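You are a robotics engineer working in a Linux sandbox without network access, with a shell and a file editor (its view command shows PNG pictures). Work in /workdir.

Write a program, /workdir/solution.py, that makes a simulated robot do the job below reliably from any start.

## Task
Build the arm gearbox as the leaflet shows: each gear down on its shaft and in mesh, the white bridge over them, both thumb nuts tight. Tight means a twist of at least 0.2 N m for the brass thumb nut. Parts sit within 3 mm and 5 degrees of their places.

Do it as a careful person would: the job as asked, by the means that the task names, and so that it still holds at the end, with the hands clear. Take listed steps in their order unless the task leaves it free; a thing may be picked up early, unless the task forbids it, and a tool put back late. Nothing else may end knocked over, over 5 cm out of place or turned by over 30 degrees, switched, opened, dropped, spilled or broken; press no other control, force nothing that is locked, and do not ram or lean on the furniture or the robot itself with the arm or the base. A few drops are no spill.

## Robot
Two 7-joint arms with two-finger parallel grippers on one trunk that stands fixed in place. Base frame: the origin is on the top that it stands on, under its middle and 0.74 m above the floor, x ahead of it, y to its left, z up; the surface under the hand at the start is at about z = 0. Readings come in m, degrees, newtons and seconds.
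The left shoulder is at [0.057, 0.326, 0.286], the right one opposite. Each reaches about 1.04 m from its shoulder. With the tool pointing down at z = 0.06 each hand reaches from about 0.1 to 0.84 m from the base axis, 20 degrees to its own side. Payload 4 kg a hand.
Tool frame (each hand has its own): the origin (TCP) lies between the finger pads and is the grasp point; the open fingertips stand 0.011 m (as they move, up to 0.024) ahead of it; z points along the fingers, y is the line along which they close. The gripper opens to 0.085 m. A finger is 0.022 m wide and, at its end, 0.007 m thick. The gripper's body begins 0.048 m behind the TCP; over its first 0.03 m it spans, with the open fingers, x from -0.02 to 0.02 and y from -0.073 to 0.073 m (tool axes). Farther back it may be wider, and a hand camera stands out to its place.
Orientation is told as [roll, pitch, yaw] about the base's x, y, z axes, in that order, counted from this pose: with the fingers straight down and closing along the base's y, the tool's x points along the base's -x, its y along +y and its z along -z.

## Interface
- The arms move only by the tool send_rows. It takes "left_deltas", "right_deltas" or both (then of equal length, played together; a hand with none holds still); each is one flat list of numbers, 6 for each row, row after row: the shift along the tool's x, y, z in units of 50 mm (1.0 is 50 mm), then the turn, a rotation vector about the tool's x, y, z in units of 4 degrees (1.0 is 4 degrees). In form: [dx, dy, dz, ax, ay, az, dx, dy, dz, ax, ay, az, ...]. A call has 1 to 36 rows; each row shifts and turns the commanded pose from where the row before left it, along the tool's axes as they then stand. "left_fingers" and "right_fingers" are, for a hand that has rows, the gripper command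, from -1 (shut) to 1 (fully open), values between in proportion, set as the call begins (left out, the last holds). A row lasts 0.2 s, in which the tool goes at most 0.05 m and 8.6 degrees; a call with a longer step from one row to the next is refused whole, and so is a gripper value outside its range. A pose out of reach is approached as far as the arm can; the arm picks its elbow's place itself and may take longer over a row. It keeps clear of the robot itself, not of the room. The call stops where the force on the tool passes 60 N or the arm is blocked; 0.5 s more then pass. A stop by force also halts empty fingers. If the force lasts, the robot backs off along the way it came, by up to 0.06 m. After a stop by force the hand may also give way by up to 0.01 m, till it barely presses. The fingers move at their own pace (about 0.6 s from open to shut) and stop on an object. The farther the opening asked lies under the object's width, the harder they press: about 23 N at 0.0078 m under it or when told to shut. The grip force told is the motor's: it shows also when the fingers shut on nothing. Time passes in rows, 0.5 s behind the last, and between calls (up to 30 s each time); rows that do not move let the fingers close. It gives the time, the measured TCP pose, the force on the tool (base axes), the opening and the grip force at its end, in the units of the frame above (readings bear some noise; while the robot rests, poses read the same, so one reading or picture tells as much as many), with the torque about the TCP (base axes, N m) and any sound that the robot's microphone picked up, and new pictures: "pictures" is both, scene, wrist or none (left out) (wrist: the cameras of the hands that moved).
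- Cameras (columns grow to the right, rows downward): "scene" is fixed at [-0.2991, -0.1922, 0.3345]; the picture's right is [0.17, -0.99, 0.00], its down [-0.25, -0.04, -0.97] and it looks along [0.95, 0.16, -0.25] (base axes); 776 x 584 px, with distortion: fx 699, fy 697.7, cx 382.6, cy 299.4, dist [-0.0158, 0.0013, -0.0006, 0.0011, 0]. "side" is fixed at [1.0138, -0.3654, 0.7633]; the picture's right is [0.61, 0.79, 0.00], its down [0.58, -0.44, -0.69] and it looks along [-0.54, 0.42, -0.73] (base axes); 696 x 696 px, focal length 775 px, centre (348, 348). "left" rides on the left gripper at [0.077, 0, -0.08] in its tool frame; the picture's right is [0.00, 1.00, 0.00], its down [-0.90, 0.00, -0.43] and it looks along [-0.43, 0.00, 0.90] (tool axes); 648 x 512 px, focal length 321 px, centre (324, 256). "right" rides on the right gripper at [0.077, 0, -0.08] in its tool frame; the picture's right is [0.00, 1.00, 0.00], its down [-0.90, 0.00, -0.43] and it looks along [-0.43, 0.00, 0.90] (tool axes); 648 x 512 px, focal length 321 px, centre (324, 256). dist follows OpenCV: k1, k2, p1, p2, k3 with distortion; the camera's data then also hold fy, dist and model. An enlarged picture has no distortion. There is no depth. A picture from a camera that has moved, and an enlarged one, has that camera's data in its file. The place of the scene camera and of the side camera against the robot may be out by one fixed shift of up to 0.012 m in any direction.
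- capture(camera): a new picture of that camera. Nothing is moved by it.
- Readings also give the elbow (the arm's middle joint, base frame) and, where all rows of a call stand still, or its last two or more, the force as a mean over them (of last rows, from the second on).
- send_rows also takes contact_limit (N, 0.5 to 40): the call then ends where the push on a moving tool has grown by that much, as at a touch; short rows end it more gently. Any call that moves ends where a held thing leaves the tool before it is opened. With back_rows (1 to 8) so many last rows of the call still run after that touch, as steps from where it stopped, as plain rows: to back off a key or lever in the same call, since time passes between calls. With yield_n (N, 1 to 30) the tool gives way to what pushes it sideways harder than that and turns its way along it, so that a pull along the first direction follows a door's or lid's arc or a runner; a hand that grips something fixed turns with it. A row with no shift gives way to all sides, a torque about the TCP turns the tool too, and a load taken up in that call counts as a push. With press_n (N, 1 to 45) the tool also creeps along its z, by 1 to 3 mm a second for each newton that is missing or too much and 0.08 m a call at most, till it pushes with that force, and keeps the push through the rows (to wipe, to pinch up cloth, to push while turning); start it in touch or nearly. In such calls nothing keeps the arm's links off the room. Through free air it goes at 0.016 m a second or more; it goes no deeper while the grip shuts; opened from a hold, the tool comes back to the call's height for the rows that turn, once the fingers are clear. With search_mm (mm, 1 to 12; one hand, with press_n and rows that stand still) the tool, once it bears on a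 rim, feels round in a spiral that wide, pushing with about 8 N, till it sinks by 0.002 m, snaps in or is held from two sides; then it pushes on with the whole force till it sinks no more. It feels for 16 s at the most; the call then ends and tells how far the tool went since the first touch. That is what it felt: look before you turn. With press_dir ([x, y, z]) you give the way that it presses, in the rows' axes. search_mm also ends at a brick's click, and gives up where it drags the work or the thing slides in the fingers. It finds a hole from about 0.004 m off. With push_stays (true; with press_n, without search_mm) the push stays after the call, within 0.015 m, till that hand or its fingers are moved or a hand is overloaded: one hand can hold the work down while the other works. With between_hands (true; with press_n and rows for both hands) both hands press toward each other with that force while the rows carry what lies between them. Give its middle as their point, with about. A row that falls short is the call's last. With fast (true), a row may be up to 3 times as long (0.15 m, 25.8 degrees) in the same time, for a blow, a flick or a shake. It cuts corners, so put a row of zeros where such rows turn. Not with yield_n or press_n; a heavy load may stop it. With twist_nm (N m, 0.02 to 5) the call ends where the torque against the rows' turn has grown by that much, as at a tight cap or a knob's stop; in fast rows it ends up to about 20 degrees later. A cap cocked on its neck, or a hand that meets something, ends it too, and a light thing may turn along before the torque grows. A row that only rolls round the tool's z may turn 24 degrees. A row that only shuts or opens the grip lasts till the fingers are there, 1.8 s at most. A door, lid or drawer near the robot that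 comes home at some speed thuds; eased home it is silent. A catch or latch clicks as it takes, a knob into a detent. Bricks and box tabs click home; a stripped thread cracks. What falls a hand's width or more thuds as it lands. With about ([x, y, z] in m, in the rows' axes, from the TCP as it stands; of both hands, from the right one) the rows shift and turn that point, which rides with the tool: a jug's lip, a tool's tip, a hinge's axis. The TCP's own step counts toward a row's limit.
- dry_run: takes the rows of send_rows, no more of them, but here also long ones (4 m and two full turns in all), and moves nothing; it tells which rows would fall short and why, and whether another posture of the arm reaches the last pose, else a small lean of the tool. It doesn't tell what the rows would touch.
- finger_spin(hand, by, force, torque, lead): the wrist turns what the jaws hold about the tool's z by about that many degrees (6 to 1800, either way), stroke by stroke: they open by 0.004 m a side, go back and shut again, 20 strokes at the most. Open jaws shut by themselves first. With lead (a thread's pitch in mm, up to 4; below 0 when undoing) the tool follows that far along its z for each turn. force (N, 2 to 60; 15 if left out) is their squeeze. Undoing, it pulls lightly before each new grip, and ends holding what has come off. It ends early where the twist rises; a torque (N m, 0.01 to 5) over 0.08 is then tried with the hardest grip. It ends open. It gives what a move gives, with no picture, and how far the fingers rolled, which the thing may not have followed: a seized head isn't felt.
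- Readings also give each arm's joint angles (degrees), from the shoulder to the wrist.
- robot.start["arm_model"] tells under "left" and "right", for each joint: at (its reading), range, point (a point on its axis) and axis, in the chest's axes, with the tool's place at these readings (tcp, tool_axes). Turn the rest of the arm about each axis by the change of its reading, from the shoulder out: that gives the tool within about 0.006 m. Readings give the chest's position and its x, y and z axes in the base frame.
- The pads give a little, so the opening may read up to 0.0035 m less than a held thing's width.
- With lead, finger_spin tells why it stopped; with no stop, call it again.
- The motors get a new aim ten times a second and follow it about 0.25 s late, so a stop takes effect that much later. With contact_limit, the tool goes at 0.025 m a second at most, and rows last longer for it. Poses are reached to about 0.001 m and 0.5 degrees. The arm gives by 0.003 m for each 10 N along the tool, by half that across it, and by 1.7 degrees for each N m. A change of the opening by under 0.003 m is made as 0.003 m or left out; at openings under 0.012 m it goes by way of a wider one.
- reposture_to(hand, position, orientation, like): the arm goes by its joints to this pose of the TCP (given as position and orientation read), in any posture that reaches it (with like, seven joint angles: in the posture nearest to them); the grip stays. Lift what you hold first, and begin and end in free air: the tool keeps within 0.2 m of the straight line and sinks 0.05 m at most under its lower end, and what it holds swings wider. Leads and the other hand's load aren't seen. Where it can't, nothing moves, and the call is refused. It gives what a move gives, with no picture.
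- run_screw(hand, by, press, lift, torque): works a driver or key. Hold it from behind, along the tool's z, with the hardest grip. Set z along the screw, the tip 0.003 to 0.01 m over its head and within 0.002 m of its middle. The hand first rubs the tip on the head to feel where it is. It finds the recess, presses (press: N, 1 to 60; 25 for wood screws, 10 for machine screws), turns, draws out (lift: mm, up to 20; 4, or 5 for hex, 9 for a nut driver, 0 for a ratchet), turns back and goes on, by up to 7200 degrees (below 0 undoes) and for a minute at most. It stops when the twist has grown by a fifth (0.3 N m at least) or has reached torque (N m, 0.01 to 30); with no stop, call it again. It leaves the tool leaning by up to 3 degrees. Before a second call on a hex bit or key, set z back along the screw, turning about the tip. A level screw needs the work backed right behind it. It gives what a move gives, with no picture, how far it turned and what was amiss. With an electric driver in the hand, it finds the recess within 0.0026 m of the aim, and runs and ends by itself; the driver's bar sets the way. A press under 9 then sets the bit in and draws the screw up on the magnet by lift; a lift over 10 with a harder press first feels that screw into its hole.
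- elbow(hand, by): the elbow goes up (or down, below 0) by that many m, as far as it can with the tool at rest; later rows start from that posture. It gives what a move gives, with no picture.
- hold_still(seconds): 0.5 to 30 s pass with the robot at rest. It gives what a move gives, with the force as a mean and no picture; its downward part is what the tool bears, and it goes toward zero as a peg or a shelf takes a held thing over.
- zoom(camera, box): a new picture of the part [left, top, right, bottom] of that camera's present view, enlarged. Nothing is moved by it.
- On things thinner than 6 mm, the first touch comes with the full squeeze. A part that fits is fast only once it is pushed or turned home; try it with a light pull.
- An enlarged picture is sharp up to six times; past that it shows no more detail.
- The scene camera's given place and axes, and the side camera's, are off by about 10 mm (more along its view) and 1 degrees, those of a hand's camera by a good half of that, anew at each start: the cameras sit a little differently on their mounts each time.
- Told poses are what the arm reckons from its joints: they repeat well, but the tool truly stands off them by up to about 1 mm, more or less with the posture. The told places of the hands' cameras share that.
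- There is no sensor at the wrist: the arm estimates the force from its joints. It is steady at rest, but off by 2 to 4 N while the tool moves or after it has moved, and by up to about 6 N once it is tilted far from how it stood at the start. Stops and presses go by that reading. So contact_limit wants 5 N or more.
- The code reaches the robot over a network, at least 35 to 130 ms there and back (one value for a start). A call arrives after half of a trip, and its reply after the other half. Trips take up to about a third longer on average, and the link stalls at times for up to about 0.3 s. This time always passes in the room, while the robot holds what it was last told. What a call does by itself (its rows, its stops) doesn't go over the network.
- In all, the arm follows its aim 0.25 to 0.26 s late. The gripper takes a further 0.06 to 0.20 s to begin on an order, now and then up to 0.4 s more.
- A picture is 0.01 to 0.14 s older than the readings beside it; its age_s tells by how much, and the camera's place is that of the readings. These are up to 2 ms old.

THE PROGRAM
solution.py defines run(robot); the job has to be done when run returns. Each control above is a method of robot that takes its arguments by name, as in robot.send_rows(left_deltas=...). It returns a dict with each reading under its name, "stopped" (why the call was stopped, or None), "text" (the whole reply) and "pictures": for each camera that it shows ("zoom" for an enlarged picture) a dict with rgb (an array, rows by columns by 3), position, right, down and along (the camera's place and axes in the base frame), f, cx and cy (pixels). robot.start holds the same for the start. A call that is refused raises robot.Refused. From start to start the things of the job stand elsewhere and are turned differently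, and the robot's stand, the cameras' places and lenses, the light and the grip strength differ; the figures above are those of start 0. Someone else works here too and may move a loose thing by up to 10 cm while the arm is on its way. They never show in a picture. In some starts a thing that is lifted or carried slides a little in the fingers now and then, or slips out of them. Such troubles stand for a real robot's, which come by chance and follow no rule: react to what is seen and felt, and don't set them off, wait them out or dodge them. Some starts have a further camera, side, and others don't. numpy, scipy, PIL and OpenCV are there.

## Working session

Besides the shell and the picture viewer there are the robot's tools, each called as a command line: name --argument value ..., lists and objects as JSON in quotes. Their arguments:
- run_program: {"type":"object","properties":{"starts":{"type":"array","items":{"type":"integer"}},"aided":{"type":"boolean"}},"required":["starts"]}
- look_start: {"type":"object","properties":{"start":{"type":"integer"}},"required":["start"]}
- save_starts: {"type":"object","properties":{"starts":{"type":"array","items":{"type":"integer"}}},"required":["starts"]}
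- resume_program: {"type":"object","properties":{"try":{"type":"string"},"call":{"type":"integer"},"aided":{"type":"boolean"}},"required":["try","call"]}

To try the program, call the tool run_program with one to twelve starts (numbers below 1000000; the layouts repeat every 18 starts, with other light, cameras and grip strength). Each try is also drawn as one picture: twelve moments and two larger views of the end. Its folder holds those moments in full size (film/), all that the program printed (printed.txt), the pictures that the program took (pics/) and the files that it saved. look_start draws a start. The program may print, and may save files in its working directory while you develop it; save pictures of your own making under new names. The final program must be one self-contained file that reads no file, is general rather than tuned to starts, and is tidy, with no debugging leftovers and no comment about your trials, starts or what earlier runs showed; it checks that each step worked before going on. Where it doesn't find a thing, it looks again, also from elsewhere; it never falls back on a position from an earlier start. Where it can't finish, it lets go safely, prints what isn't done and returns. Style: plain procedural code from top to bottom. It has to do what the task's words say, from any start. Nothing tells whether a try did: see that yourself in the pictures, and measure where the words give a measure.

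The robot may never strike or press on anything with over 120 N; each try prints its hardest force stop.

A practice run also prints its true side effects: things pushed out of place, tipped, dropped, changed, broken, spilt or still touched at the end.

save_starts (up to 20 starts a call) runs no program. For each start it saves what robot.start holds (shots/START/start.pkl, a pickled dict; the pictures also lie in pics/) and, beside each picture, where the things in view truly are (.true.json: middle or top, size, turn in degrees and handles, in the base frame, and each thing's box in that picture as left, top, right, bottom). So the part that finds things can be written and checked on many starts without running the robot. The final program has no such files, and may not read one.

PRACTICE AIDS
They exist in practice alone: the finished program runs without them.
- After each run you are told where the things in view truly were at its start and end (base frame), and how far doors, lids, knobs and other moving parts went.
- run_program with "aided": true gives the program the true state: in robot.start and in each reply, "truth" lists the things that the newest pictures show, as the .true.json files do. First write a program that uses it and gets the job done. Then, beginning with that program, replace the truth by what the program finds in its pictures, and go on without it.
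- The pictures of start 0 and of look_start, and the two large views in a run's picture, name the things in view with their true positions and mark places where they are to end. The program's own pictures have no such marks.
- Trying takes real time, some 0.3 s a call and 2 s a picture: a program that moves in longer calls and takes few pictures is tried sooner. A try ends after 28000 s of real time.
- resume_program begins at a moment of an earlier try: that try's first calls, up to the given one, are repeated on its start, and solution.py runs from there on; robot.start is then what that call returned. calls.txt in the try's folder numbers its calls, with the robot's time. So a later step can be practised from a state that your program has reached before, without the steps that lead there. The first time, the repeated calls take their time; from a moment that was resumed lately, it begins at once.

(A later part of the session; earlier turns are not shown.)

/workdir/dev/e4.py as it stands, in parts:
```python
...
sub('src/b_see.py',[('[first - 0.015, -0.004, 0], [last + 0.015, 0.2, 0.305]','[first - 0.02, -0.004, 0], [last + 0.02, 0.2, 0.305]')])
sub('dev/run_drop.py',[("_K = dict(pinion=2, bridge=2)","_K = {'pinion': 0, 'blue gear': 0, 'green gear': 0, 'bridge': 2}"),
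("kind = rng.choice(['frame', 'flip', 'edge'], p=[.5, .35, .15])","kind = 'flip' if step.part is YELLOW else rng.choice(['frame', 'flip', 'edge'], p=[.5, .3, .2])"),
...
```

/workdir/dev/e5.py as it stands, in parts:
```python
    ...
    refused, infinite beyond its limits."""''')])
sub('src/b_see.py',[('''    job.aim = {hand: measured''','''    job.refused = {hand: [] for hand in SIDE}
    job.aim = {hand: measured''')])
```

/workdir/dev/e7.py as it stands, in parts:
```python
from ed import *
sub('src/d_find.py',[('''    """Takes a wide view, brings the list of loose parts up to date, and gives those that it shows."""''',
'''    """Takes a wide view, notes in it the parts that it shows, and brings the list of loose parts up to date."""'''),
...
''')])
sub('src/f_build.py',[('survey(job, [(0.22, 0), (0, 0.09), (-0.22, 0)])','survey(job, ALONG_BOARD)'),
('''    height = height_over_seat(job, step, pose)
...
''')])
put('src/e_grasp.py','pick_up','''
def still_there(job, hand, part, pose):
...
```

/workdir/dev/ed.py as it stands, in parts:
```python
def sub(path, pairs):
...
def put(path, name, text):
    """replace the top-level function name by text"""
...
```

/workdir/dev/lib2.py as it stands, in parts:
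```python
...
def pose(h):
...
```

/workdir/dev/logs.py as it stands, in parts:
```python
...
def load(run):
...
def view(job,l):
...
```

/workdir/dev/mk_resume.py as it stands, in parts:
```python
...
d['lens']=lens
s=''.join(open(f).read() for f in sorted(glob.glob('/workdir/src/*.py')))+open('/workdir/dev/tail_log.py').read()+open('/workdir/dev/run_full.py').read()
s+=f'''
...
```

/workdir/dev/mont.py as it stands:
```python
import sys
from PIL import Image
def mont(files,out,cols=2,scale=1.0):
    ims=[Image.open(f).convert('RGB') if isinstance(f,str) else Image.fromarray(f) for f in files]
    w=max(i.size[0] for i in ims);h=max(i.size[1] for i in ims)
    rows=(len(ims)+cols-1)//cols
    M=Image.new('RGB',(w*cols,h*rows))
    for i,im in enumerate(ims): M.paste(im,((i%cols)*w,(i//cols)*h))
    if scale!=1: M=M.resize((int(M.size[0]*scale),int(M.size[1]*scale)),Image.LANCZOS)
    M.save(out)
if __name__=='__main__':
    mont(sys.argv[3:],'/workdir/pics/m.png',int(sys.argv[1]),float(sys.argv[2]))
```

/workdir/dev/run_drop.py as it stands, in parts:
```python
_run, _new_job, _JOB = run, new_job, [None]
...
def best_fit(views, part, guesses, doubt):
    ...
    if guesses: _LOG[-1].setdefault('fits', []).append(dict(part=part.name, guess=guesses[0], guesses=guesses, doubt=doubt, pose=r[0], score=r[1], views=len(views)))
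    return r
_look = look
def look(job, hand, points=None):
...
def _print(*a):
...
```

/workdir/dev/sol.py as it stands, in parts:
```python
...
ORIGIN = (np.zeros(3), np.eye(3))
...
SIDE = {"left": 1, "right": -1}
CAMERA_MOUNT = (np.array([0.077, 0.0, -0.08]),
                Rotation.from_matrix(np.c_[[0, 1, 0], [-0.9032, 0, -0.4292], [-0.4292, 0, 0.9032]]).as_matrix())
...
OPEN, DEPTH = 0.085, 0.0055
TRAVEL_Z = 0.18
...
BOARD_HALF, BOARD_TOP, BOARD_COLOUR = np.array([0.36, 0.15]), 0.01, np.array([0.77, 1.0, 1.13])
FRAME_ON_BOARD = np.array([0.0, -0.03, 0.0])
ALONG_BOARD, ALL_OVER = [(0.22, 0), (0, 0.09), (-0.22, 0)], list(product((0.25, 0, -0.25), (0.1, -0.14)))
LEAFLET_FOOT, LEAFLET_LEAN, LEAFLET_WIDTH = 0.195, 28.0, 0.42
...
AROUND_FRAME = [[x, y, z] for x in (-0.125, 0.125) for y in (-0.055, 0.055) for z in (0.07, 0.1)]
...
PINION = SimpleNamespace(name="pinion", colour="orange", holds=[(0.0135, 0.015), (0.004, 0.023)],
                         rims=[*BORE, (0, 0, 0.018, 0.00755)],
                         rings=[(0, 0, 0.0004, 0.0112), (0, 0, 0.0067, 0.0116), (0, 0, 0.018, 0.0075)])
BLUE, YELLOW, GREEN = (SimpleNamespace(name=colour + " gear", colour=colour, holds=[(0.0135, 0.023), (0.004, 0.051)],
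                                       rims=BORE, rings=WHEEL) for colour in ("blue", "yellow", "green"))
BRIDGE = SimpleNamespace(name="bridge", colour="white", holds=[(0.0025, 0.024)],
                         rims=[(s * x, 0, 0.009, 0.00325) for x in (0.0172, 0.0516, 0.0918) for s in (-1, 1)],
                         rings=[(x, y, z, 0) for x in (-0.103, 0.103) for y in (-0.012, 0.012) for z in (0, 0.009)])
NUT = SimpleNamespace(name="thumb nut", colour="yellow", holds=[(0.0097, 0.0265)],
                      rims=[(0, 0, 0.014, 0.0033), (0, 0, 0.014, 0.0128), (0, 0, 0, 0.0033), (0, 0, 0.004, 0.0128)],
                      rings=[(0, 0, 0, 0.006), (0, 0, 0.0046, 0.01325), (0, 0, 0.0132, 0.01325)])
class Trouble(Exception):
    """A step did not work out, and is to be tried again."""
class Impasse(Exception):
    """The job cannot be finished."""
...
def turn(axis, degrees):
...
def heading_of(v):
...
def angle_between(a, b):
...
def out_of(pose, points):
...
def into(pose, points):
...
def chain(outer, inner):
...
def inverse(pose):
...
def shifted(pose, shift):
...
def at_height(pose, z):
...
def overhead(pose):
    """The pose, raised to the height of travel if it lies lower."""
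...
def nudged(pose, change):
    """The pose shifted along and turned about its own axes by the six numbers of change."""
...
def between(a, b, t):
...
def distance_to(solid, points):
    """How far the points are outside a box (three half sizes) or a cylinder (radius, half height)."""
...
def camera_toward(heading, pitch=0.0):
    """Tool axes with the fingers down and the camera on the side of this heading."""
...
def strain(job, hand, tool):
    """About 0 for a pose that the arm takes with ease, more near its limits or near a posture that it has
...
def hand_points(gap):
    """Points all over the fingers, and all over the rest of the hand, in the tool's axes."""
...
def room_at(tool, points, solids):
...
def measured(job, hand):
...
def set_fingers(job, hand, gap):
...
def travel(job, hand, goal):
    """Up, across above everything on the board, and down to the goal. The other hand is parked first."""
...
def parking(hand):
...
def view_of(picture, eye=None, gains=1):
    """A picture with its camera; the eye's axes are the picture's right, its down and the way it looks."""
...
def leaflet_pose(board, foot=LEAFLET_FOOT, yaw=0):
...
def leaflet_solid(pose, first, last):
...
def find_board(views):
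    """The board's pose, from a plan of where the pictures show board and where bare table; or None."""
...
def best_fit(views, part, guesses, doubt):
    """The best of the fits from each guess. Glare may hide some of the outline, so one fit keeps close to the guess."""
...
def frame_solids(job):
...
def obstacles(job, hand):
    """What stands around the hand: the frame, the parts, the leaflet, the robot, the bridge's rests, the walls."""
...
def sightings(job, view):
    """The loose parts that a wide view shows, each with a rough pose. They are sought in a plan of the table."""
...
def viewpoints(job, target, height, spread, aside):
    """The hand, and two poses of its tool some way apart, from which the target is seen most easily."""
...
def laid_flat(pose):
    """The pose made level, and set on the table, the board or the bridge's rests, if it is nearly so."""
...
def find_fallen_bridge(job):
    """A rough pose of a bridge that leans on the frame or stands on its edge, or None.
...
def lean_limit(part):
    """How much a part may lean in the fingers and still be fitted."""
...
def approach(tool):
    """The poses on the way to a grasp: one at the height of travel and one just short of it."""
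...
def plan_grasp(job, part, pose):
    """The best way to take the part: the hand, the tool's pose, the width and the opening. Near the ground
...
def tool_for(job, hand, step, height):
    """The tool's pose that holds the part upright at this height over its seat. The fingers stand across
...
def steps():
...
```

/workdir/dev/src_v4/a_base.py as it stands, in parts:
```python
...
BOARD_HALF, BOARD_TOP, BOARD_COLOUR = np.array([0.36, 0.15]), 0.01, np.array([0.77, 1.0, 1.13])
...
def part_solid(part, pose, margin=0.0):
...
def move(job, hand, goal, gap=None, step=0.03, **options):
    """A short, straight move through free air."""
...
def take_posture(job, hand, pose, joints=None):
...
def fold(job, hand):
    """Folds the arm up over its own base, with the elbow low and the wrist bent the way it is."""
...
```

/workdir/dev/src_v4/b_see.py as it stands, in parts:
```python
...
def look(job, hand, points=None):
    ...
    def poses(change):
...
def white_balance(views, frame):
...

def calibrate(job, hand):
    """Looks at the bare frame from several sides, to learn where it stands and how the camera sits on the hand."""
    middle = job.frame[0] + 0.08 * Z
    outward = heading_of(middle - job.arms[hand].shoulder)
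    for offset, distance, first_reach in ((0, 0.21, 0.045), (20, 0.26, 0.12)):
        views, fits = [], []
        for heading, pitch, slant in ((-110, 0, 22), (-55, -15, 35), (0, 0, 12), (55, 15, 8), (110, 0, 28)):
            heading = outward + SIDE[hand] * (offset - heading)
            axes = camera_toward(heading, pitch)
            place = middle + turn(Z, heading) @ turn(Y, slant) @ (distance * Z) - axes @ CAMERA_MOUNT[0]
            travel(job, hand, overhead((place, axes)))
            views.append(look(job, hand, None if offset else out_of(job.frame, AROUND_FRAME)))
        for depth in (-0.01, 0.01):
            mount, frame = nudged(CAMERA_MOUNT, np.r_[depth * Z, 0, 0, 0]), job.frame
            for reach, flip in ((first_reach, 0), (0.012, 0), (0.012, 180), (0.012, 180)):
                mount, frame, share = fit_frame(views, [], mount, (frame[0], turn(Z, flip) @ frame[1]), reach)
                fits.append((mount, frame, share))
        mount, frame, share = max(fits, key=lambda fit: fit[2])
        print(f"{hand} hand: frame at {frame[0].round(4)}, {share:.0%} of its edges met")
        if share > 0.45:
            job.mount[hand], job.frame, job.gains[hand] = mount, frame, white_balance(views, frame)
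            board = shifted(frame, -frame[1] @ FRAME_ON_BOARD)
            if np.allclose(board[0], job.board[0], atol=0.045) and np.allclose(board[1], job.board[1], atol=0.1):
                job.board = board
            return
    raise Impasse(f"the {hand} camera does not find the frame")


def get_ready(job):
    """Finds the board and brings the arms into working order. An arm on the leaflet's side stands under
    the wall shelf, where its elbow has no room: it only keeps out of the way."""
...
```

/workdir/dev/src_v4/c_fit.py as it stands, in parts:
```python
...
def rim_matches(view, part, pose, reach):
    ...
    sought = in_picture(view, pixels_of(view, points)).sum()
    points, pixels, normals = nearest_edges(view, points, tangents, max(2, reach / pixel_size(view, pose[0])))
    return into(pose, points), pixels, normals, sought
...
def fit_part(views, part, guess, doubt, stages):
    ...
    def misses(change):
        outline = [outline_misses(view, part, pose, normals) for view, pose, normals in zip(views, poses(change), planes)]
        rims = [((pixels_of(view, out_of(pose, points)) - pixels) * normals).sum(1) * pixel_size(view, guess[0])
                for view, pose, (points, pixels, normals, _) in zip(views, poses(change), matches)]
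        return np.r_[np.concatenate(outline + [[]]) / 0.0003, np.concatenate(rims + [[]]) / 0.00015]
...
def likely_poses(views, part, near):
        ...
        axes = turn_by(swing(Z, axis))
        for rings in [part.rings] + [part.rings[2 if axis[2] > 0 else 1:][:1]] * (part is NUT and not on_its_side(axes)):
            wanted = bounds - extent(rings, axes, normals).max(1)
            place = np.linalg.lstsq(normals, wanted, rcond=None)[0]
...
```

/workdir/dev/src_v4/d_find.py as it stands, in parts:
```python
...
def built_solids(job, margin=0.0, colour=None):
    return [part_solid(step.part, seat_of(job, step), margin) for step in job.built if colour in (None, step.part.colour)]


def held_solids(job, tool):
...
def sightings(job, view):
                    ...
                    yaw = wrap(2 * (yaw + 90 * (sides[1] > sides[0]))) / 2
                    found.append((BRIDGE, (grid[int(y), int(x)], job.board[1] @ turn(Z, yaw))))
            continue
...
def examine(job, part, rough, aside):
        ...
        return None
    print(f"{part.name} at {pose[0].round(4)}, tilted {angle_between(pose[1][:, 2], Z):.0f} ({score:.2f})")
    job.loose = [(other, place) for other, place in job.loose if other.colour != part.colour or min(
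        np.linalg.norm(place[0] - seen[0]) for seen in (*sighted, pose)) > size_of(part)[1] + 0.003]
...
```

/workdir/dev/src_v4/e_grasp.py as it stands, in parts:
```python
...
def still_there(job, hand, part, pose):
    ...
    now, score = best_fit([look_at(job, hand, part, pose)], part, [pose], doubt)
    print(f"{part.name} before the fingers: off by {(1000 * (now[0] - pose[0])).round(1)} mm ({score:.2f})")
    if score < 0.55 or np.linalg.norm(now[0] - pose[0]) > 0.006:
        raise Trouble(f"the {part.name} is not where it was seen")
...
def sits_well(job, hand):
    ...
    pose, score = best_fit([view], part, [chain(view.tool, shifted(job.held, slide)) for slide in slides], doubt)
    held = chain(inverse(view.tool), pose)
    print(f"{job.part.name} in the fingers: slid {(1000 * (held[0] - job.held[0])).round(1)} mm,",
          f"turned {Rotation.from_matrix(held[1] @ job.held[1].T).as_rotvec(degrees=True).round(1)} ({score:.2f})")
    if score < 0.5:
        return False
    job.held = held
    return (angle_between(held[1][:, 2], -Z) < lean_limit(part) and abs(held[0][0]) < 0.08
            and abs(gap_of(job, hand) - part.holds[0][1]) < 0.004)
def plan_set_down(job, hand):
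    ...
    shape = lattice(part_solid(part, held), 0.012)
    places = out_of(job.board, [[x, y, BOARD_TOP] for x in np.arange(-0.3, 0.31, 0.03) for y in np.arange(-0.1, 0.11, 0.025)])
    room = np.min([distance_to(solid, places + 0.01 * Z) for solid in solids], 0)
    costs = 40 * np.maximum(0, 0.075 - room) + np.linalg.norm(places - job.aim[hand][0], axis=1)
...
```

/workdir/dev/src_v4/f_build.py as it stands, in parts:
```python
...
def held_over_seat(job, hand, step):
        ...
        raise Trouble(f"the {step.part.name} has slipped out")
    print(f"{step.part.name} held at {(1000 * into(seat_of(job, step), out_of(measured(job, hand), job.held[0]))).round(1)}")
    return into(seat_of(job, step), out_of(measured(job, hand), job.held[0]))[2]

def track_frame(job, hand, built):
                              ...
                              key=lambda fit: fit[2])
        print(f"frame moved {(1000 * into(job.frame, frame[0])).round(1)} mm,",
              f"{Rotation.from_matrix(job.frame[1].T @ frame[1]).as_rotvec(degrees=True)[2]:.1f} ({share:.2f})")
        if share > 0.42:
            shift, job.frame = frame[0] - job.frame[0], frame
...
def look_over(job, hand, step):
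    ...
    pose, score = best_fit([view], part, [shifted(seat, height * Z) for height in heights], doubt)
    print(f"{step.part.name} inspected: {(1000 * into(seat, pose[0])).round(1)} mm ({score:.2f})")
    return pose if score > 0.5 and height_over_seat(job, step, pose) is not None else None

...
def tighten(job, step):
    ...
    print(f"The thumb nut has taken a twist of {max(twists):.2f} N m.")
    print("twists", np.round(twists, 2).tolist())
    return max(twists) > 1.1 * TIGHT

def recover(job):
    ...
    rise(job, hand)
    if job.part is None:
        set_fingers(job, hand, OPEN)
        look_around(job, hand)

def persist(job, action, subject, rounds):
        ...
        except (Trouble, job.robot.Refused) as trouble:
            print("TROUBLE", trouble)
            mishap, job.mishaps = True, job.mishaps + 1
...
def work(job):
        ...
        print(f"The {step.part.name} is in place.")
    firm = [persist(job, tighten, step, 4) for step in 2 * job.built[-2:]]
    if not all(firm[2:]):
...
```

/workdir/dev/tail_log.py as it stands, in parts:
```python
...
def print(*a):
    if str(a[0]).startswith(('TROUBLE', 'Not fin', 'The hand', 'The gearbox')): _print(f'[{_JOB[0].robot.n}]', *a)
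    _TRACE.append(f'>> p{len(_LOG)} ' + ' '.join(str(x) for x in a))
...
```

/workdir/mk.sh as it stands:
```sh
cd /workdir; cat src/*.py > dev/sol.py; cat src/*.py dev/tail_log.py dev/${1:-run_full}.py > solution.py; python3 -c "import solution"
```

```bash
cd /workdir/dev && tail -3 ../runs/040_start41/calls.txt | cut -c1-200; dmesg 2>/dev/null | tail -3; cat > t_mem.py <<'E'
import sys,resource,time
from t_track import *
job,L=load('040_start21');job.built=steps()[:4];job.part=None
rss=lambda:resource.getrusage(0).ru_maxrss//1000
print(len(L),rss(),max(len(l['state']['loose']) for l in L if 'state' in l));last=rss()
for i,l in enumerate(L):
    if i<230:continue
    if l['tag']=='look_around' and i%4==0:
        v=view(job,l);sightings(job,v)
    for f in l.get('fits',[]):
        vs=[view(job,L[i-2]),view(job,l)][-f['views']:]
        best_fit(vs,NAME[f['part']],f['guesses'],f['doubt'])
    if rss()>last+40: last=rss();print(i,l['tag'],last)
E
timeout 500 python3 t_mem.py; grep '^>>' ../runs/040_start21/trace.txt | awk 'f||/DROP bridge edge/{f=1;print}' | cut -c1-100 | head -12
```

```text
706 1141.6 s zoom
707 1144.2 s reposture_to
708 1145.8 s send_rows
428 154 7
232 look_around 232
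>> p206 TROUBLE == DROP bridge edge [-0.01  0.17]
>> p245 bridge at [ 4.75e-01  8.57e-02 -2.00e-04], tilted 1 (0.79)
>> p245 TROUBLE no hand can take the bridge where it lies
>> p277 bridge at [ 4.747e-01  8.610e-02 -3.000e-04], tilted 1 (0.89)
>> p277 TROUBLE no hand can take the bridge where it lies
>> p282 bridge at [ 4.749e-01  8.560e-02 -1.000e-04], tilted 1 (0.92)
>> p282 TROUBLE no hand can take the bridge where it lies
>> p287 bridge at [0.4747 0.0855 0.0005], tilted 3 (0.78)
>> p287 TROUBLE no hand can take the bridge where it lies
>> p298 bridge at [4.747e-01 8.610e-02 1.000e-04], tilted 1 (0.92)
>> p298 TROUBLE no hand can take the bridge where it lies
>> p303 bridge at [4.746e-01 8.560e-02 2.000e-04], tilted 3 (0.77)
```

```bash
cd /workdir/dev && cat > t_mem.py <<'E'
import sys,resource,time
from t_track import *
import sol
job,L=load('040_start21');job.built=steps()[:4];job.part=None
rss=lambda:resource.getrusage(0).ru_maxrss//1000
l=L[244];pose=laid_flat(l['fits'][0]['pose']);job.loose=[]
for k in range(3):
    t=time.time()
    try: plan_grasp(job,BRIDGE,pose)
    except Trouble as e: print(e,rss(),time.time()-t)
for k in range(3):
    t=time.time()
    for a in (0,60,-60,120): viewpoints(job,pose[0],.18,.07,a)
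    print(rss(),time.time()-t)
W=[l for l in L if l['tag']=='look_around'][-6:]
sol.survey=lambda *a:[view(job,l) for l in W]
for k in range(3):
    t=time.time();find_fallen_bridge(job);print(rss(),time.time()-t)
E
timeout 500 python3 t_mem.py; cat /sys/fs/cgroup/memory.events /sys/fs/cgroup/memory.peak 2>/dev/null; free -m; ps aux --sort=-rss | head -5 | cut -c1-200; cat ../runs/040_start41/printed.txt | tail -3; grep -h rss ../runs/03[6-8]*/printed.txt | tr '\n' ' '
```

```text
no hand can take the bridge where it lies 155 5.2113049030303955
no hand can take the bridge where it lies 155 4.581072568893433
no hand can take the bridge where it lies 155 4.537545442581177
155 0.7592318058013916
155 0.7558040618896484
155 0.752061128616333
279 3.361117124557495
279 3.2197165489196777
279 3.190310478210449
               total        used        free      shared  buff/cache   available
Mem:            3984         382        3275          13         568        3602
Swap:              0           0           0
USER       PID %CPU %MEM    VSZ   RSS TTY      STAT START   TIME COMMAND
root         1  0.6  0.3  66596 13956 ?        S<Ll 01:13   4:52 /process_api --firecracker-init --addr 0.0.0.0:2024 --max-ws-buffer-size 32768 --block-local-connections --log-vsock-port 5002 --contro
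agent    18956  0.0  0.1   7112  4208 ?        R    13:07   0:00 ps aux --sort=-rss
agent      446  0.0  0.0   6064  3536 ?        Ss   01:13   0:00 bash /dev/fd/3
[345] == DROP bridge frame [0.06 0.02]
[622] the right hand did not get there (stopped in row 2 (right hand): the held thing left the tool)
[692] == DROP thumb nut edge [-0.13  0.15]
rss 1847 rss 908 rss 982 
```

```bash
cd /workdir/dev && cat > t_mem.py <<'E'
import sys,resource,time,gc
from t_track import *
import sol
if len(sys.argv)>2: gc.disable()
job,L=load(sys.argv[1]);job.built=steps()[:4];job.part=None
rss=lambda:resource.getrusage(0).ru_maxrss//1000
ne=sol.nearest_edges;M=[0]
def spy(v,p,t,r): M[0]=max(M[0],r);return ne(v,p,t,r)
sol.nearest_edges=spy;last=rss()
for i,l in enumerate(L):
    for f in l.get('fits',[]):
        if f['part']!='bridge':continue
        vs=[view(job,L[i-2]),view(job,l)][-f['views']:]
        best_fit(vs,NAME[f['part']],f['guesses'],f['doubt'])
    if rss()>last+100: last=rss();print(i,l['tag'],last,M)
print(rss(),M)
E
(timeout 500 python3 t_mem.py 038_start14 & timeout 500 python3 t_mem.py 038_start14 nogc | sed 's/^/nogc /'; wait)
```

```text
167 [np.float64(5.799596932348394)]
nogc 167 [np.float64(5.799596932348394)]
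```

```bash
cd /workdir/dev && python3 - <<'E'
from ed import *
sub('src/d_find.py',[("(grid[int(y), int(x)], job.board","(grid[int(y), int(x)].copy(), job.board"),
("""    print(f"{part.name} at {pose[0].round(4)}, tilted {angle_between(pose[1][:, 2], Z):.0f} ({score:.2f})")
""","")])
sub('src/c_fit.py',[("max(2, reach / pixel_size(view, pose[0]))","np.clip(reach / pixel_size(view, pose[0]), 2, 60)")])
sub('src/e_grasp.py',[("""    print(f"{part.name} before the fingers: off by {(1000 * (now[0] - pose[0])).round(1)} mm ({score:.2f})")
""",""),
("""    held = chain(inverse(view.tool), pose)
    print(f"{job.part.name} in the fingers: slid {(1000 * (held[0] - job.held[0])).round(1)} mm,",
          f"turned {Rotation.from_matrix(held[1] @ job.held[1].T).as_rotvec(degrees=True).round(1)} ({score:.2f})")
    if score < 0.5:
        return False
    job.held = held
""","""    if score < 0.5:
        return False
    held = job.held = chain(inverse(view.tool), pose)
""")])
sub('src/f_build.py',[("""    print(f"{step.part.name} held at {(1000 * into(seat_of(job, step), out_of(measured(job, hand), job.held[0]))).round(1)}")
""",""),
("""        print(f"frame moved {(1000 * into(job.frame, frame[0])).round(1)} mm,",
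              f"{Rotation.from_matrix(job.frame[1].T @ frame[1]).as_rotvec(degrees=True)[2]:.1f} ({share:.2f})")
""",""),
("""    print(f"{step.part.name} inspected: {(1000 * into(seat, pose[0])).round(1)} mm ({score:.2f})")
""",""),
("""    print("twists", np.round(twists, 2).tolist())
""",""),
("""print("TROUBLE", trouble)""","""print(f"Setback: {trouble}.")"""),
("""        calibrate(job, hand)
    survey(job, ALONG_BOARD)
""","""        if not persist(job, calibrate, hand, 4):
            raise Impasse(f"the {hand} camera does not find the frame")
"""),
("""    if job.part is None:
        set_fingers(job, hand, OPEN)
""","""    if job.part is None and hand in job.mount:
        set_fingers(job, hand, OPEN)
""")])
put('src/b_see.py','calibrate','''
def calibrate(job, hand):
    """Looks at the bare frame from several sides, to learn where it stands and how the camera sits on the hand.
    After a mishap it looks from other sides and from farther off, and seeks more widely."""
    middle = job.frame[0] + 0.08 * Z
    outward = heading_of(middle - job.arms[hand].shoulder) + SIDE[hand] * (0, 20, -20)[job.mishaps % 3]
    distance, first_reach = (0.26, 0.12) if job.mishaps else (0.21, 0.045)
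    views, fits = [], []
    for aside, pitch, slant in ((110, 0, 22), (55, -15, 35), (0, 0, 12), (-55, 15, 8), (-110, 0, 28)):
        heading = outward + SIDE[hand] * aside
        axes = camera_toward(heading, pitch)
        place = middle + turn(Z, heading) @ turn(Y, slant) @ (distance * Z) - axes @ CAMERA_MOUNT[0]
        travel(job, hand, overhead((place, axes)))
        views.append(look(job, hand, None if job.mishaps else out_of(job.frame, AROUND_FRAME)))
    for depth in (-0.01, 0.01):
        mount, frame = nudged(CAMERA_MOUNT, np.r_[depth * Z, 0, 0, 0]), job.frame
        for reach, flip in ((first_reach, 0), (0.012, 0), (0.012, 180), (0.012, 180)):
            mount, frame, share = fit_frame(views, [], mount, (frame[0], turn(Z, flip) @ frame[1]), reach)
            fits.append((mount, frame, share))
    mount, frame, share = max(fits, key=lambda fit: fit[2])
    if share < 0.45:
        raise Trouble("the frame is not to be seen")
    job.mount[hand], job.frame, job.gains[hand] = mount, frame, white_balance(views, frame)
    board = shifted(frame, -frame[1] @ FRAME_ON_BOARD)
    if np.allclose(board[0], job.board[0], atol=0.045) and np.allclose(board[1], job.board[1], atol=0.1):
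        job.board = board
    return True
''')
# dev logging
s=open('tail_log.py').read()
s=s.replace("('TROUBLE', 'Not fin'","('Setback', 'Not fin'").replace("_print(f'[{_JOB[0].robot.n}]', *a)","_print(f'[{_JOB[0].robot.n}]', a[0].replace('; the commanded pose is now the measured one', '').replace('did not get there ', ''))")
open('tail_log.py','w').write(s)
extra='''
_fit_frame = fit_frame; _SHARE = []
def fit_frame(*a):
    r = _fit_frame(*a); _SHARE.append(round(float(r[2]), 2)); return r
def _report(name, text):
    f = globals()[name]
    def g(job, *a):
        before = SimpleNamespace(**vars(job)); _SHARE.clear(); r = f(job, *a); print(text(job, before, r, *a)); return r
    globals()[name] = g
_report('calibrate', lambda job, b, r, hand: f'{hand} frame at {job.frame[0].round(4)}, {max(_SHARE):.0%} of')
_report('track_frame', lambda job, b, r, *a: f'frame moved {(1000 * into(b.frame, job.frame[0])).round(1)} mm, {Rotation.from_matrix(b.frame[1].T @ job.frame[1]).as_rotvec(degrees=True)[2]:.1f} ({max(_SHARE[:2]):.2f})')
_report('held_over_seat', lambda job, b, r, hand, step: f'{step.part.name} held at {(1000 * into(seat_of(job, step), out_of(measured(job, hand), job.held[0]))).round(1)}')
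_report('wrench', lambda job, b, r, hand: f'twist {r:.2f}')
'''
for n in ('run_full.py','run_drop.py'):
    s=open(n).read()
    s=s.replace("    return r\n_look","""    if guesses: print(part.name, f'at {r[0][0].round(4)} tilted {angle_between(r[0][1][:, 2], Z):.0f}' if len(views) > 1 else dict(pick_up='before the fingers', sits_well='in the fingers', look_over='inspected')[_TAG[0]] + f' {(1000 * into(guesses[0], r[0][0])).round(1)} {angle_between(guesses[0][1][:, 2], r[0][1][:, 2]):.1f}', f'({r[1]:.2f})')
    return r"""+extra+"_look")
    open(n,'w').write(s)
E
sh ../mk.sh; grep -n 'print' ../src/*.py; awk 'length>120{print FILENAME": "FNR": "length}' ../src/*.py
```

```text
../src/b_see.py:150:    """How much print on white paper shows where the leaflet would stand by this board."""
../src/f_build.py:188:    print(f"The thumb nut has taken a twist of {max(twists):.2f} N m.")
../src/f_build.py:218:            print(f"Setback: {trouble}.")
../src/f_build.py:239:        print(f"The {step.part.name} is in place.")
../src/f_build.py:258:        print("The gearbox is built and both thumb nuts are tight.")
../src/f_build.py:261:        print(f"Not finished, because {trouble}. Not done: {', '.join([*missing, 'tightening the thumb nuts'])}.")
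../src/f_build.py:263:        print("The hand could not be parked.")
../src/c_fit.py: 79: 122
../src/c_fit.py: 120: 121
../src/d_find.py: 21: 122
../src/e_grasp.py: 139: 126
```

look_start --start 777001

```text
clock: 0.0
left_position: [0.4364, 0.147, 0.3267]
left_orientation: [0.0, 0.0, 0.1]
left_force: [0.0, 0.0, 0.0]
left_wrist_torque: [0.0, 0.0, 0.0]
left_finger_gap: 0.0852
left_grip_force: 0.1
left_joint angles: [8.4, 16.7, -23.8, 84.6, 6.8, 80.0, 147.5]
left_elbow: [0.1779, 0.3191, 0.6899]
right_position: [0.4904, -0.2346, 0.3103]
right_orientation: [0.0, -0.1, 0.0]
right_force: [0.0, 0.0, 0.0]
right_wrist_torque: [0.0, 0.0, 0.0]
right_finger_gap: 0.0852
right_grip_force: 0.0
right_joint angles: [-26.9, 31.8, -66.3, 82.2, 29.0, 84.4, 141.2]
right_elbow: [0.2489, -0.4359, 0.647]
chest position: [-0.0001, 0.0001, 0.2858]
chest axes: [[1.0, 0.0004, 0.0], [-0.0004, 1.0, 0.0], [0.0, 0.0, 1.0]]
pictures: runs/041_start777001/pics/000_scene.png, runs/041_start777001/pics/000_right.png, runs/041_start777001/pics/000_left.png, runs/041_start777001/pics/000_side.png
```

```bash
cd /workdir && python3 -c "
import cv2,numpy as np
a=[cv2.imread(f'runs/041_start777001/pics/000_{n}.png') for n in ('scene','left')]
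a=[cv2.resize(i,(int(i.shape[1]*512/i.shape[0]),512)) for i in a]
cv2.imwrite('pics/m.png',np.hstack(a))"
```

```text
(no output)
```

View /workdir/pics/m.png

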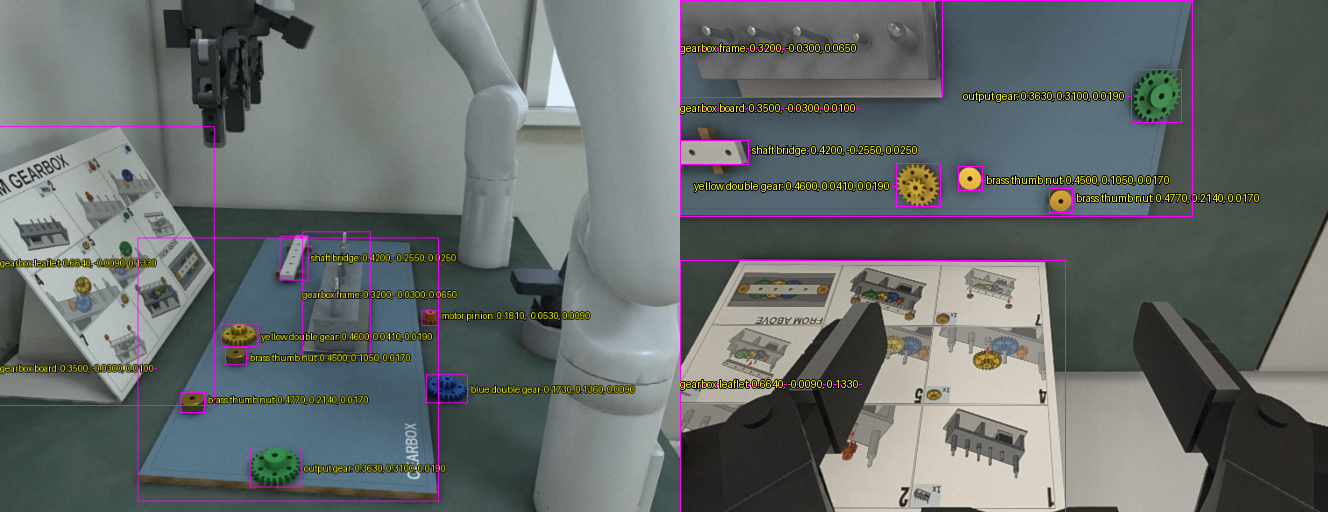

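```bash
cd /workdir/dev && cat > t_mc.py <<'E'
import sys,time
from t_track import *
seed=int(sys.argv[1]);rng=np.random.default_rng(seed)
job,log=load('039_start1024');t0=time.time();n=0;bad=[];re=[]
while time.time()-t0<float(sys.argv[2]):
    if rng.random()<.35: job.board=(np.array([rng.uniform(.48,.6),rng.uniform(-.08,.08),0]),np.eye(3));job.hands=['right']
    else: job.board=(np.array([rng.uniform(.28,.45),rng.uniform(-.15,.15),0]),turn(Z,-90));job.hands=['left','right']
    job.frame=chain(job.board,shifted(ORIGIN,FRAME_ON_BOARD));job.leaflet=leaflet_solid(leaflet_pose(job.board,rng.uniform(.2,.22),rng.uniform(-4,4)),-.23,.23)
    for h in SIDE: job.aim[h]=parking(h)
    if len(job.hands)==1: job.aim['left']=np.array([0.15, 0.33, 0.27]), camera_toward(25)
    items=[(BRIDGE,chain(job.board,shifted(ORIGIN,[.225,.07,.02])))];job.loose=[];job.built=[]
    for part,c in ((NUT,(-.245,.1)),(NUT,(-.06,.1)),(GREEN,(-.28,.03)),(YELLOW,(.05,.08)),(BLUE,(-.13,-.12)),(PINION,(.12,-.12))):
        while True:
            uv=np.clip(c+rng.uniform(-1,1,2)*[.15,.09],[-.39,-.19],[.39,.165]);r=part.rings[1][3]
            z=.01*(abs(uv)<BOARD_HALF+r).all();p=out_of(job.board,[*uv,z])
            job.loose=items
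            if min(distance_to(s,p+.003*Z) for s in obstacles(job,'right'))>r+.012: items.append((part,(p,np.eye(3))));break
    order=items[::-1][:4]+[items[0],items[1],items[2]]
    for k,(part,pose) in enumerate(order):
        job.built=steps()[:k];job.loose=order[k+1:];job.working=job.hands[-1];n+=1
        tag=f"{job.board[0][:2].round(2)} {len(job.hands)} {part.name} uv {into(job.board,pose[0]).round(3)} xy {pose[0][:2].round(2)}"
        if not viewpoints(job,pose[0]+.01*Z,TRAVEL_Z,.07,0)[1]: print('noview',tag);continue
        try:
            hand,tool,w,o=plan_grasp(job,part,pose);F,B=hand_points(o)
            room=min(room_at(t,np.r_[F,B],obstacles(job,hand)) for t in (tool,*approach(tool)))
            if room<.001: print('tight',round(room,4),tag)
            job.held=chain(inverse(tool),pose)
            if angle_between(job.held[1][:,2],-Z)>lean_limit(part) or w!=part.holds[0][1]: re.append(tag)
            else:
                st=steps()[k];s=strain(job,hand,tool_for(job,hand,st,0))
                if s>3: print('strain',s,hand,tag)
        except Trouble as e: print('nograsp',tag)
print(n,'regrasp',len(re))
E
(python3 t_mc.py 1 400 > /tmp/a.txt & python3 t_mc.py 2 400 > /tmp/b.txt; wait); cat /tmp/a.txt /tmp/b.txt | sort | head -50
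```

```text
357 regrasp 11
406 regrasp 14
strain inf right [0.59 0.05] 1 thumb nut uv [-0.177  0.02   0.01 ] xy [0.41 0.07]
```

```bash
cd /workdir/dev && cat > t_st.py <<'E'
from logs import *
job,_=load('039_start1024');job.loose=[];job.built=[]
for s in range(18):
    st=pickle.load(open(f'/workdir/shots/{s}/start.pkl','rb'));job.now=st
    job.board=find_board([view_of(p) for p in st['pictures'].values()]);job.frame=chain(job.board,shifted(ORIGIN,FRAME_ON_BOARD))
    leaf=leaflet_solid(leaflet_pose(job.board,.205),-.23,.23);o=[]
    for h in SIDE:
        a=measured(job,h);free=into(job.board,job.arms[h].shoulder)[1]<LEAFLET_FOOT
        b=(np.array([.36,.25*SIDE[h],.31]),a[1]) if free else at_height(a,np.clip(a[0][2],.31,.35))
        P=np.concatenate(hand_points(OPEN));r=[room_at(between(a,b,t),P,[leaf,*frame_solids(job)]) for t in np.linspace(0,1,10)]
        o.append(f"{a[0].round(2)} {np.round(st[h+'_orientation']).astype(int)} {r[0]:.2f}/{min(r):.2f}")
    print(s,job.board[0][:2].round(2),*o)
E
python3 t_st.py
```

```text
0 [0.52 0.  ] [0.63 0.34 0.24] [  0 -29   0] -0.02/-0.02 [ 0.36 -0.1   0.38] [0 0 0] 0.25/0.24
1 [0.3  0.08] [0.43 0.17 0.34] [0 0 0] 0.21/0.20 [ 0.41 -0.22  0.38] [0 0 0] 0.24/0.24
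2 [ 0.34 -0.09] [0.45 0.08 0.35] [0 0 0] 0.23/0.23 [ 0.42 -0.34  0.33] [0 0 0] 0.24/0.18
3 [0.3  0.08] [0.45 0.31 0.37] [0 0 0] 0.21/0.20 [ 0.37 -0.04  0.29] [0 0 0] 0.18/0.18
4 [0.54 0.  ] [0.17 0.33 0.24] [  0   2 180] 0.05/0.05 [ 0.44 -0.14  0.34] [0 0 0] 0.21/0.21
5 [0.53 0.  ] [0.41 0.21 0.36] [0 0 0] 0.11/0.11 [ 0.36 -0.12  0.38] [0 0 0] 0.26/0.24
6 [ 0.3  -0.08] [0.54 0.06 0.31] [0 0 0] 0.09/0.09 [ 0.39 -0.24  0.38] [0 0 0] 0.26/0.19
7 [ 0.34 -0.02] [0.46 0.   0.38] [0 0 0] 0.24/0.21 [ 0.46 -0.43  0.36] [0 0 0] 0.26/0.20
8 [0.35 0.03] [0.36 0.09 0.33] [0 0 0] 0.20/0.19 [ 0.41 -0.2   0.35] [0 0 0] 0.24/0.22
9 [ 0.3  -0.02] [0.37 0.08 0.32] [0 0 0] 0.21/0.20 [ 0.48 -0.26  0.32] [0 0 0] 0.15/0.15
10 [0.52 0.  ] [0.37 0.34 0.32] [0 0 0] 0.05/0.05 [ 0.44 -0.12  0.32] [0 0 0] 0.19/0.19
11 [0.52 0.  ] [0.33 0.18 0.3 ] [0 0 0] 0.11/0.11 [ 0.43 -0.16  0.28] [0 0 0] 0.16/0.16
12 [0.35 0.03] [0.42 0.18 0.32] [0 0 0] 0.21/0.19 [ 0.42 -0.18  0.38] [0 0 0] 0.26/0.22
13 [ 0.34 -0.03] [0.43 0.15 0.32] [0 0 0] 0.21/0.21 [ 0.4  -0.23  0.36] [0 0 0] 0.25/0.20
14 [0.35 0.03] [0.37 0.09 0.33] [0 0 0] 0.20/0.19 [ 0.53 -0.31  0.28] [0 0 0] 0.14/0.14
15 [ 0.35 -0.03] [0.45 0.08 0.34] [0 0 0] 0.23/0.21 [ 0.45 -0.3   0.3 ] [0 0 0] 0.22/0.19
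16 [ 0.29 -0.03] [0.44 0.14 0.28] [0 0 0] 0.17/0.17 [ 0.49 -0.23  0.31] [0 0 0] 0.13/0.13
17 [ 0.34 -0.03] [0.45 0.11 0.32] [0 0 0] 0.22/0.21 [ 0.46 -0.3   0.3 ] [0 0 0] 0.21/0.19
```

```bash
cd /workdir/dev && python3 - <<'E'
from ed import *
put('src/b_see.py','get_ready','''
def get_bearings(job):
    """Finds the board, and by it about where the frame and the leaflet stand. An arm on the leaflet's side
    stands under the wall shelf, where its elbow has no room: its hand takes no part in the work."""
    views = [view_of(picture) for picture in job.robot.start["pictures"].values()]
    job.board = find_board(views)
    for hand in SIDE:
        if job.board is None:
            move(job, hand, (np.array([0.38, 0.14 * SIDE[hand], 0.32]), job.aim[hand][1]))
            views += [look(job, hand), view_of(job.robot.capture(camera="scene")["pictures"]["scene"])]
            job.board = find_board(views)
    if job.board is None:
        raise Impasse("the board is not to be seen")
    job.frame = chain(job.board, shifted(ORIGIN, FRAME_ON_BOARD))
    job.leaflet = leaflet_solid(leaflet_pose(job.board), -0.3, 0.3)
    job.hands = [hand for hand in SIDE if into(job.board, job.arms[hand].shoulder)[1] < LEAFLET_FOOT]
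''')
s=open('/workdir/src/a_base.py').read()
s=s.rstrip('\n')+'''


def arrange_arms(job, hands):
    """Brings the arms of these hands into their working posture, and any other out of the way."""
    nearer = 0.04 * job.mishaps * X
    for hand in SIDE:
        place, axes = job.aim[hand]
        if hand in hands:
            move(job, hand, (np.array([0.36, 0.25 * SIDE[hand], 0.31]) - nearer, axes))
        elif place[0] > 0.22:
            move(job, hand, at_height((place - nearer, axes), np.clip(place[2], 0.31, 0.35)))
            fold(job, hand)
    for hand in hands:
        take_posture(job, hand, parking(hand))
    return True


'''
open('/workdir/src/a_base.py','w').write(s)
sub('src/f_build.py',[("""    get_ready(job)
""","""    get_bearings(job)
    if not persist(job, arrange_arms, job.hands, 3):
        raise Impasse("the arms cannot get into place")
"""),
("""    firm = [persist""","""    # Tightening one nut can ease the other, so both are gone over twice.
    firm = [persist""")])
sub('src/c_fit.py',[("""        outline = [outline_misses(view, part, pose, normals) for view, pose, normals in zip(views, poses(change), planes)]
""","""        outline = [outline_misses(view, part, pose, normals)
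                   for view, pose, normals in zip(views, poses(change), planes)]
"""),
("""        for rings in [part.rings] + [part.rings[2 if axis[2] > 0 else 1:][:1]] * (part is NUT and not on_its_side(axes)):
""","""        upper_face = [part.rings[2 if axis[2] > 0 else 1]]
        for rings in [part.rings, upper_face] if part is NUT and not on_its_side(axes) else [part.rings]:
""")])
sub('src/d_find.py',[("""    return [part_solid(step.part, seat_of(job, step), margin) for step in job.built if colour in (None, step.part.colour)]
""","""    return [part_solid(step.part, seat_of(job, step), margin)
            for step in job.built if colour in (None, step.part.colour)]
""")])
sub('src/e_grasp.py',[("""    places = out_of(job.board, [[x, y, BOARD_TOP] for x in np.arange(-0.3, 0.31, 0.03) for y in np.arange(-0.1, 0.11, 0.025)])
""","""    places = out_of(job.board, list(product(np.arange(-0.3, 0.31, 0.03), np.arange(-0.1, 0.11, 0.025), [BOARD_TOP])))
""")])
E
sh ../mk.sh; awk 'length>120{print FILENAME": "FNR": "length}' ../src/*.py; for r in ../runs/039_*; do python3 - $r <<'E'
import sys,re
t=open(sys.argv[1]+'/trace.txt').read()
g=re.findall(r"_fingers': -1.0.*gap \S+ (\S+)",t)[-1]
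print(sys.argv[1][-4:],g,[max(eval(x)) for x in re.findall(r'twists (.*)',t)],end='; ')
E
done; python3 tr.py 039_start1025 760 772 | cut -c1-200
```

```text
1020 25.7 [0.29, 0.43, 0.28, 0.34]; 1021 33.4 [0.35, 0.51, 0.4, 0.61]; 1022 30.4 [0.38, 0.36, 0.41, 0.31]; 1023 44.7 [0.06, 0.43, 0.46, 0.49, 0.57]; 1024 44.2 [0.43, 0.44, 0.47, 0.44]; 1025 24.1 [0.25, 0.3, 0.27, 0.31]; 1026 33.7 [0.43, 0.37, 0.48, 0.48]; 1027 38.3 [0.38, 0.37, 0.36, 0.47]; 1028 41.7 [0.51, 0.45, 0.32, 0.4]; 1029 39.8 [0.38, 0.59, 0.44, 0.46]; 1030 43.8 [0.42, 0.48, 0.48, 0.31]; 1031 31.4 [0.42, 0.39, 0.44, 0.43]; #760 p121 t=1476.8 rows left at [0.3209,-0.1215,0.1403] [-0.1,0.1,118.2] F[-1.6,-0.2,2.5] T[0.03,-0.2,0.09] gap 0.0265 23.5 
#761 p121 t=1478.0 rows left {left_fingers: -0.18823529411764706} at [0.3211,-0.1213,0.1401] [-0.1,0.0,118.2] F[-1.4,0.4,2.2] T[0.01,-0.22,0.03] gap 0.0343 0.1 
#762 p121 t=1479.3 rows left {left_fingers: -1.0} at [0.3208,-0.1215,0.1402] [0.0,0.1,118.1] F[-2.7,-1.1,2.8] T[0.01,-0.2,-0.04] gap 0.0265 23.7 
#763 p121 t=1480.5 rows left at [0.3208,-0.1214,0.1402] [0.0,0.1,107.8] F[-3.8,1.8,5.5] T[-0.31,-0.37,0.26] gap 0.0268 23.5 
#764 p121 t=1481.7 rows left {left_fingers: -0.18117647058823538} at [0.3214,-0.1213,0.1403] [0.0,0.1,107.2] F[-2.4,1.4,3.2] T[-0.2,-0.39,0.05] gap 0.0348 0.0 
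#765 p121 t=1483.0 rows left {left_fingers: -1.0} at [0.3206,-0.1215,0.1403] [0.1,0.1,107.2] F[-5.4,-0.1,3.9] T[-0.11,-0.32,0.08] gap 0.0268 23.6 
#766 p121 t=1484.2 rows left at [0.3207,-0.1217,0.1402] [0.2,0.4,96.5] F[-4.3,-2.7,2.1] T[0.28,-0.24,0.12] gap 0.0268 23.9 
#767 p121 t=1485.4 rows left {left_fingers: -0.18117647058823538} at [0.3219,-0.1212,0.1404] [0.2,0.4,96.0] F[-2.1,-0.7,2.6] T[0.17,-0.34,0.07] gap 0.0348 0.0 
#768 p121 t=1486.8 rows left {left_fingers: -1.0} at [0.3206,-0.1212,0.1404] [0.2,0.4,95.9] F[-4.8,-0.2,2.7] T[0.03,-0.34,0.02] gap 0.0268 23.6 
#769 p121 t=1487.9 rows left at [0.3207,-0.1213,0.1404] [0.3,-0.1,85.4] F[-4.0,1.3,1.9] T[-0.12,-0.26,0.18] gap 0.026 23.6 
#770 p121 t=1489.1 rows left {left_fingers: -0.19999999999999996} at [0.3211,-0.1212,0.1402] [0.0,0.2,85.4] F[0.4,0.3,1.9] T[0.02,-0.06,0.01] gap 0.0343 0.2 
#771 p121 t=1490.3 rows left {left_fingers: -1.0} at [0.3207,-0.1215,0.1405] [0.1,0.2,85.4] F[-1.6,1.7,3.4] T[-0.02,0.04,0.04] gap 0.026 23.7 
#772 p121 t=1491.5 rows left at [0.3208,-0.1213,0.1404] [0.1,0.2,74.8] F[-5.4,1.6,1.9] T[-0.15,-0.44,0.24] gap 0.0268 23.6 
```

```bash
cd /workdir && cat > dev/lint.py <<'E'
import ast,re,collections
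src=open('/workdir/dev/sol.py').read();T=ast.parse(src)
loads=collections.Counter(n.id for n in ast.walk(T) if isinstance(n,ast.Name) and isinstance(n.ctx,ast.Load))
for n in T.body:
    names=[n.name] if isinstance(n,(ast.FunctionDef,ast.ClassDef)) else [x.id for x in ast.walk(n) if isinstance(x,ast.Name) and isinstance(x.ctx,ast.Store)] if isinstance(n,ast.Assign) else [a.asname or a.name for a in n.names] if isinstance(n,(ast.Import,ast.ImportFrom)) else []
    for x in names:
        if not loads[x]: print('unused',x)
import builtins
G={x.id for n in T.body if isinstance(n,ast.Assign) for x in ast.walk(n) if isinstance(x,ast.Name) and x.id.isupper()}|{n.name for n in T.body if hasattr(n,'name')}|{a.asname or a.name for n in T.body if isinstance(n,(ast.Import,ast.ImportFrom)) for a in n.names}|set(dir(builtins))
for f in T.body:
    if isinstance(f,ast.FunctionDef):
        st={x.id for x in ast.walk(f) if isinstance(x,ast.Name) and isinstance(x.ctx,ast.Store)}|{x.arg for x in ast.walk(f) if isinstance(x,ast.arg)}|{x.name for x in ast.walk(f) if isinstance(x,(ast.FunctionDef,ast.ExceptHandler)) and x is not f and x.name}
        ld={x.id for x in ast.walk(f) if isinstance(x,ast.Name) and isinstance(x.ctx,ast.Load)}
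        if st-ld-{'_'}: print(f.name,'unused',st-ld-{'_'})
        if ld-st-G: print(f.name,'undefined',ld-st-G)
        if st&G-set(dir(builtins)): print(f.name,'shadows',st&G)
print(len(src.split('\n')),'lines',re.findall(r'\n{4,}',src),[i for i,l in enumerate(src.split('\n')) if len(l)>120 or l!=l.rstrip()])
print(set(re.findall(r'job\.(\w+)',src)))
E
python3 dev/lint.py; grep -n '#' dev/sol.py | cut -c1-150; grep -n -i -E 'start|trial|\btry\b|\brun\b' dev/sol.py | cut -c1-130
```

```text
unused run
lattice shadows {'steps'}
nearest_edges shadows {'steps'}
find_board shadows {'steps'}
spot_frame shadows {'steps'}
likely_poses unused {'radius'}
1567 lines [] []
{'leaflet', 'paper', 'robot', 'now', 'hands', 'held', 'mishaps', 'missed', 'refused', 'part', 'built', 'gains', 'working', 'board', 'tries', 'mount', 'loose', 'frame', 'arms', 'aim', 'lens'}
24:# The gripper's body, the camera, the wrist's sensor and the wrist, as boxes in the tool's axes.
42:# For each gear: its shaft's place along the frame, and the heights of the shaft's collar and tip.
46:# A part's origin is the middle of its underside. Rings and rims are level circles (x, y, z, radius): the rings span
47:# its outline, the rims are sharp edges on its upper or lower face. Holds are (height, width), the best one first.
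71:# ---------------------------------------------------------------- geometry
182:# ---------------------------------------------------------------- the arms
411:# ---------------------------------------------------------------- pictures
531:# ---------------------------------------------------------------- the board and the frame
577:        # The board is bluer than the table by a known step, whatever the camera's colour cast.
748:# ---------------------------------------------------------------- a part's pose in pictures
793:    # The nut's knurled side mirrors the board: only its end face is sure to show as brass.
832:    # The lines of sight of two views pass each other by a little, which is fitted too.
835:    # In a close view the white bridge does not stand out from the frame and the pads: its holes have to do.
886:# ---------------------------------------------------------------- finding the parts
958:                    # What shows in front of the frame lies on it.
1047:    # The lines of sight cross at the part, also where it lies higher than the board.
1103:    # Only the end away from the frame is sure to show.
1110:# ---------------------------------------------------------------- picking up and setting down
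1256:    # A bridge that is held by its faces is set down aslant, so that it falls flat.
1301:# ---------------------------------------------------------------- building
1542:    # Tightening one nut can ease the other, so both are gone over twice.
174:        start, half = into(pose, eye), half[[0, -2, -1]]
175:        way = into(pose, points) - start + 1e-12
176:        a, b = (-half - margin - start) / way, (half + margin - start) / way
203:def arm_lengths(start, hand):
204:    model = start["arm_model"][hand]
206:    return SimpleNamespace(shoulder=np.r_[joints[0, :2], joints[1, 2]] + start["chest position"],
369:        try:
522:def robust_fit(misses, start, doubt, scale):
528:    return least_squares(costs, start, x_scale=doubt, max_nfev=20).x
723:    views = [view_of(picture) for picture in job.robot.start["pictures"].values()]
738:    job = SimpleNamespace(robot=robot, now=robot.start, hands=[], working=None, mount={}, gains={},
741:    job.arms = {hand: arm_lengths(robot.start, hand) for hand in SIDE}
744:    job.lens = {hand: view_of(robot.start["pictures"][hand]) for hand in SIDE}
1511:        try:
1557:def run(robot):
1559:    try:
```

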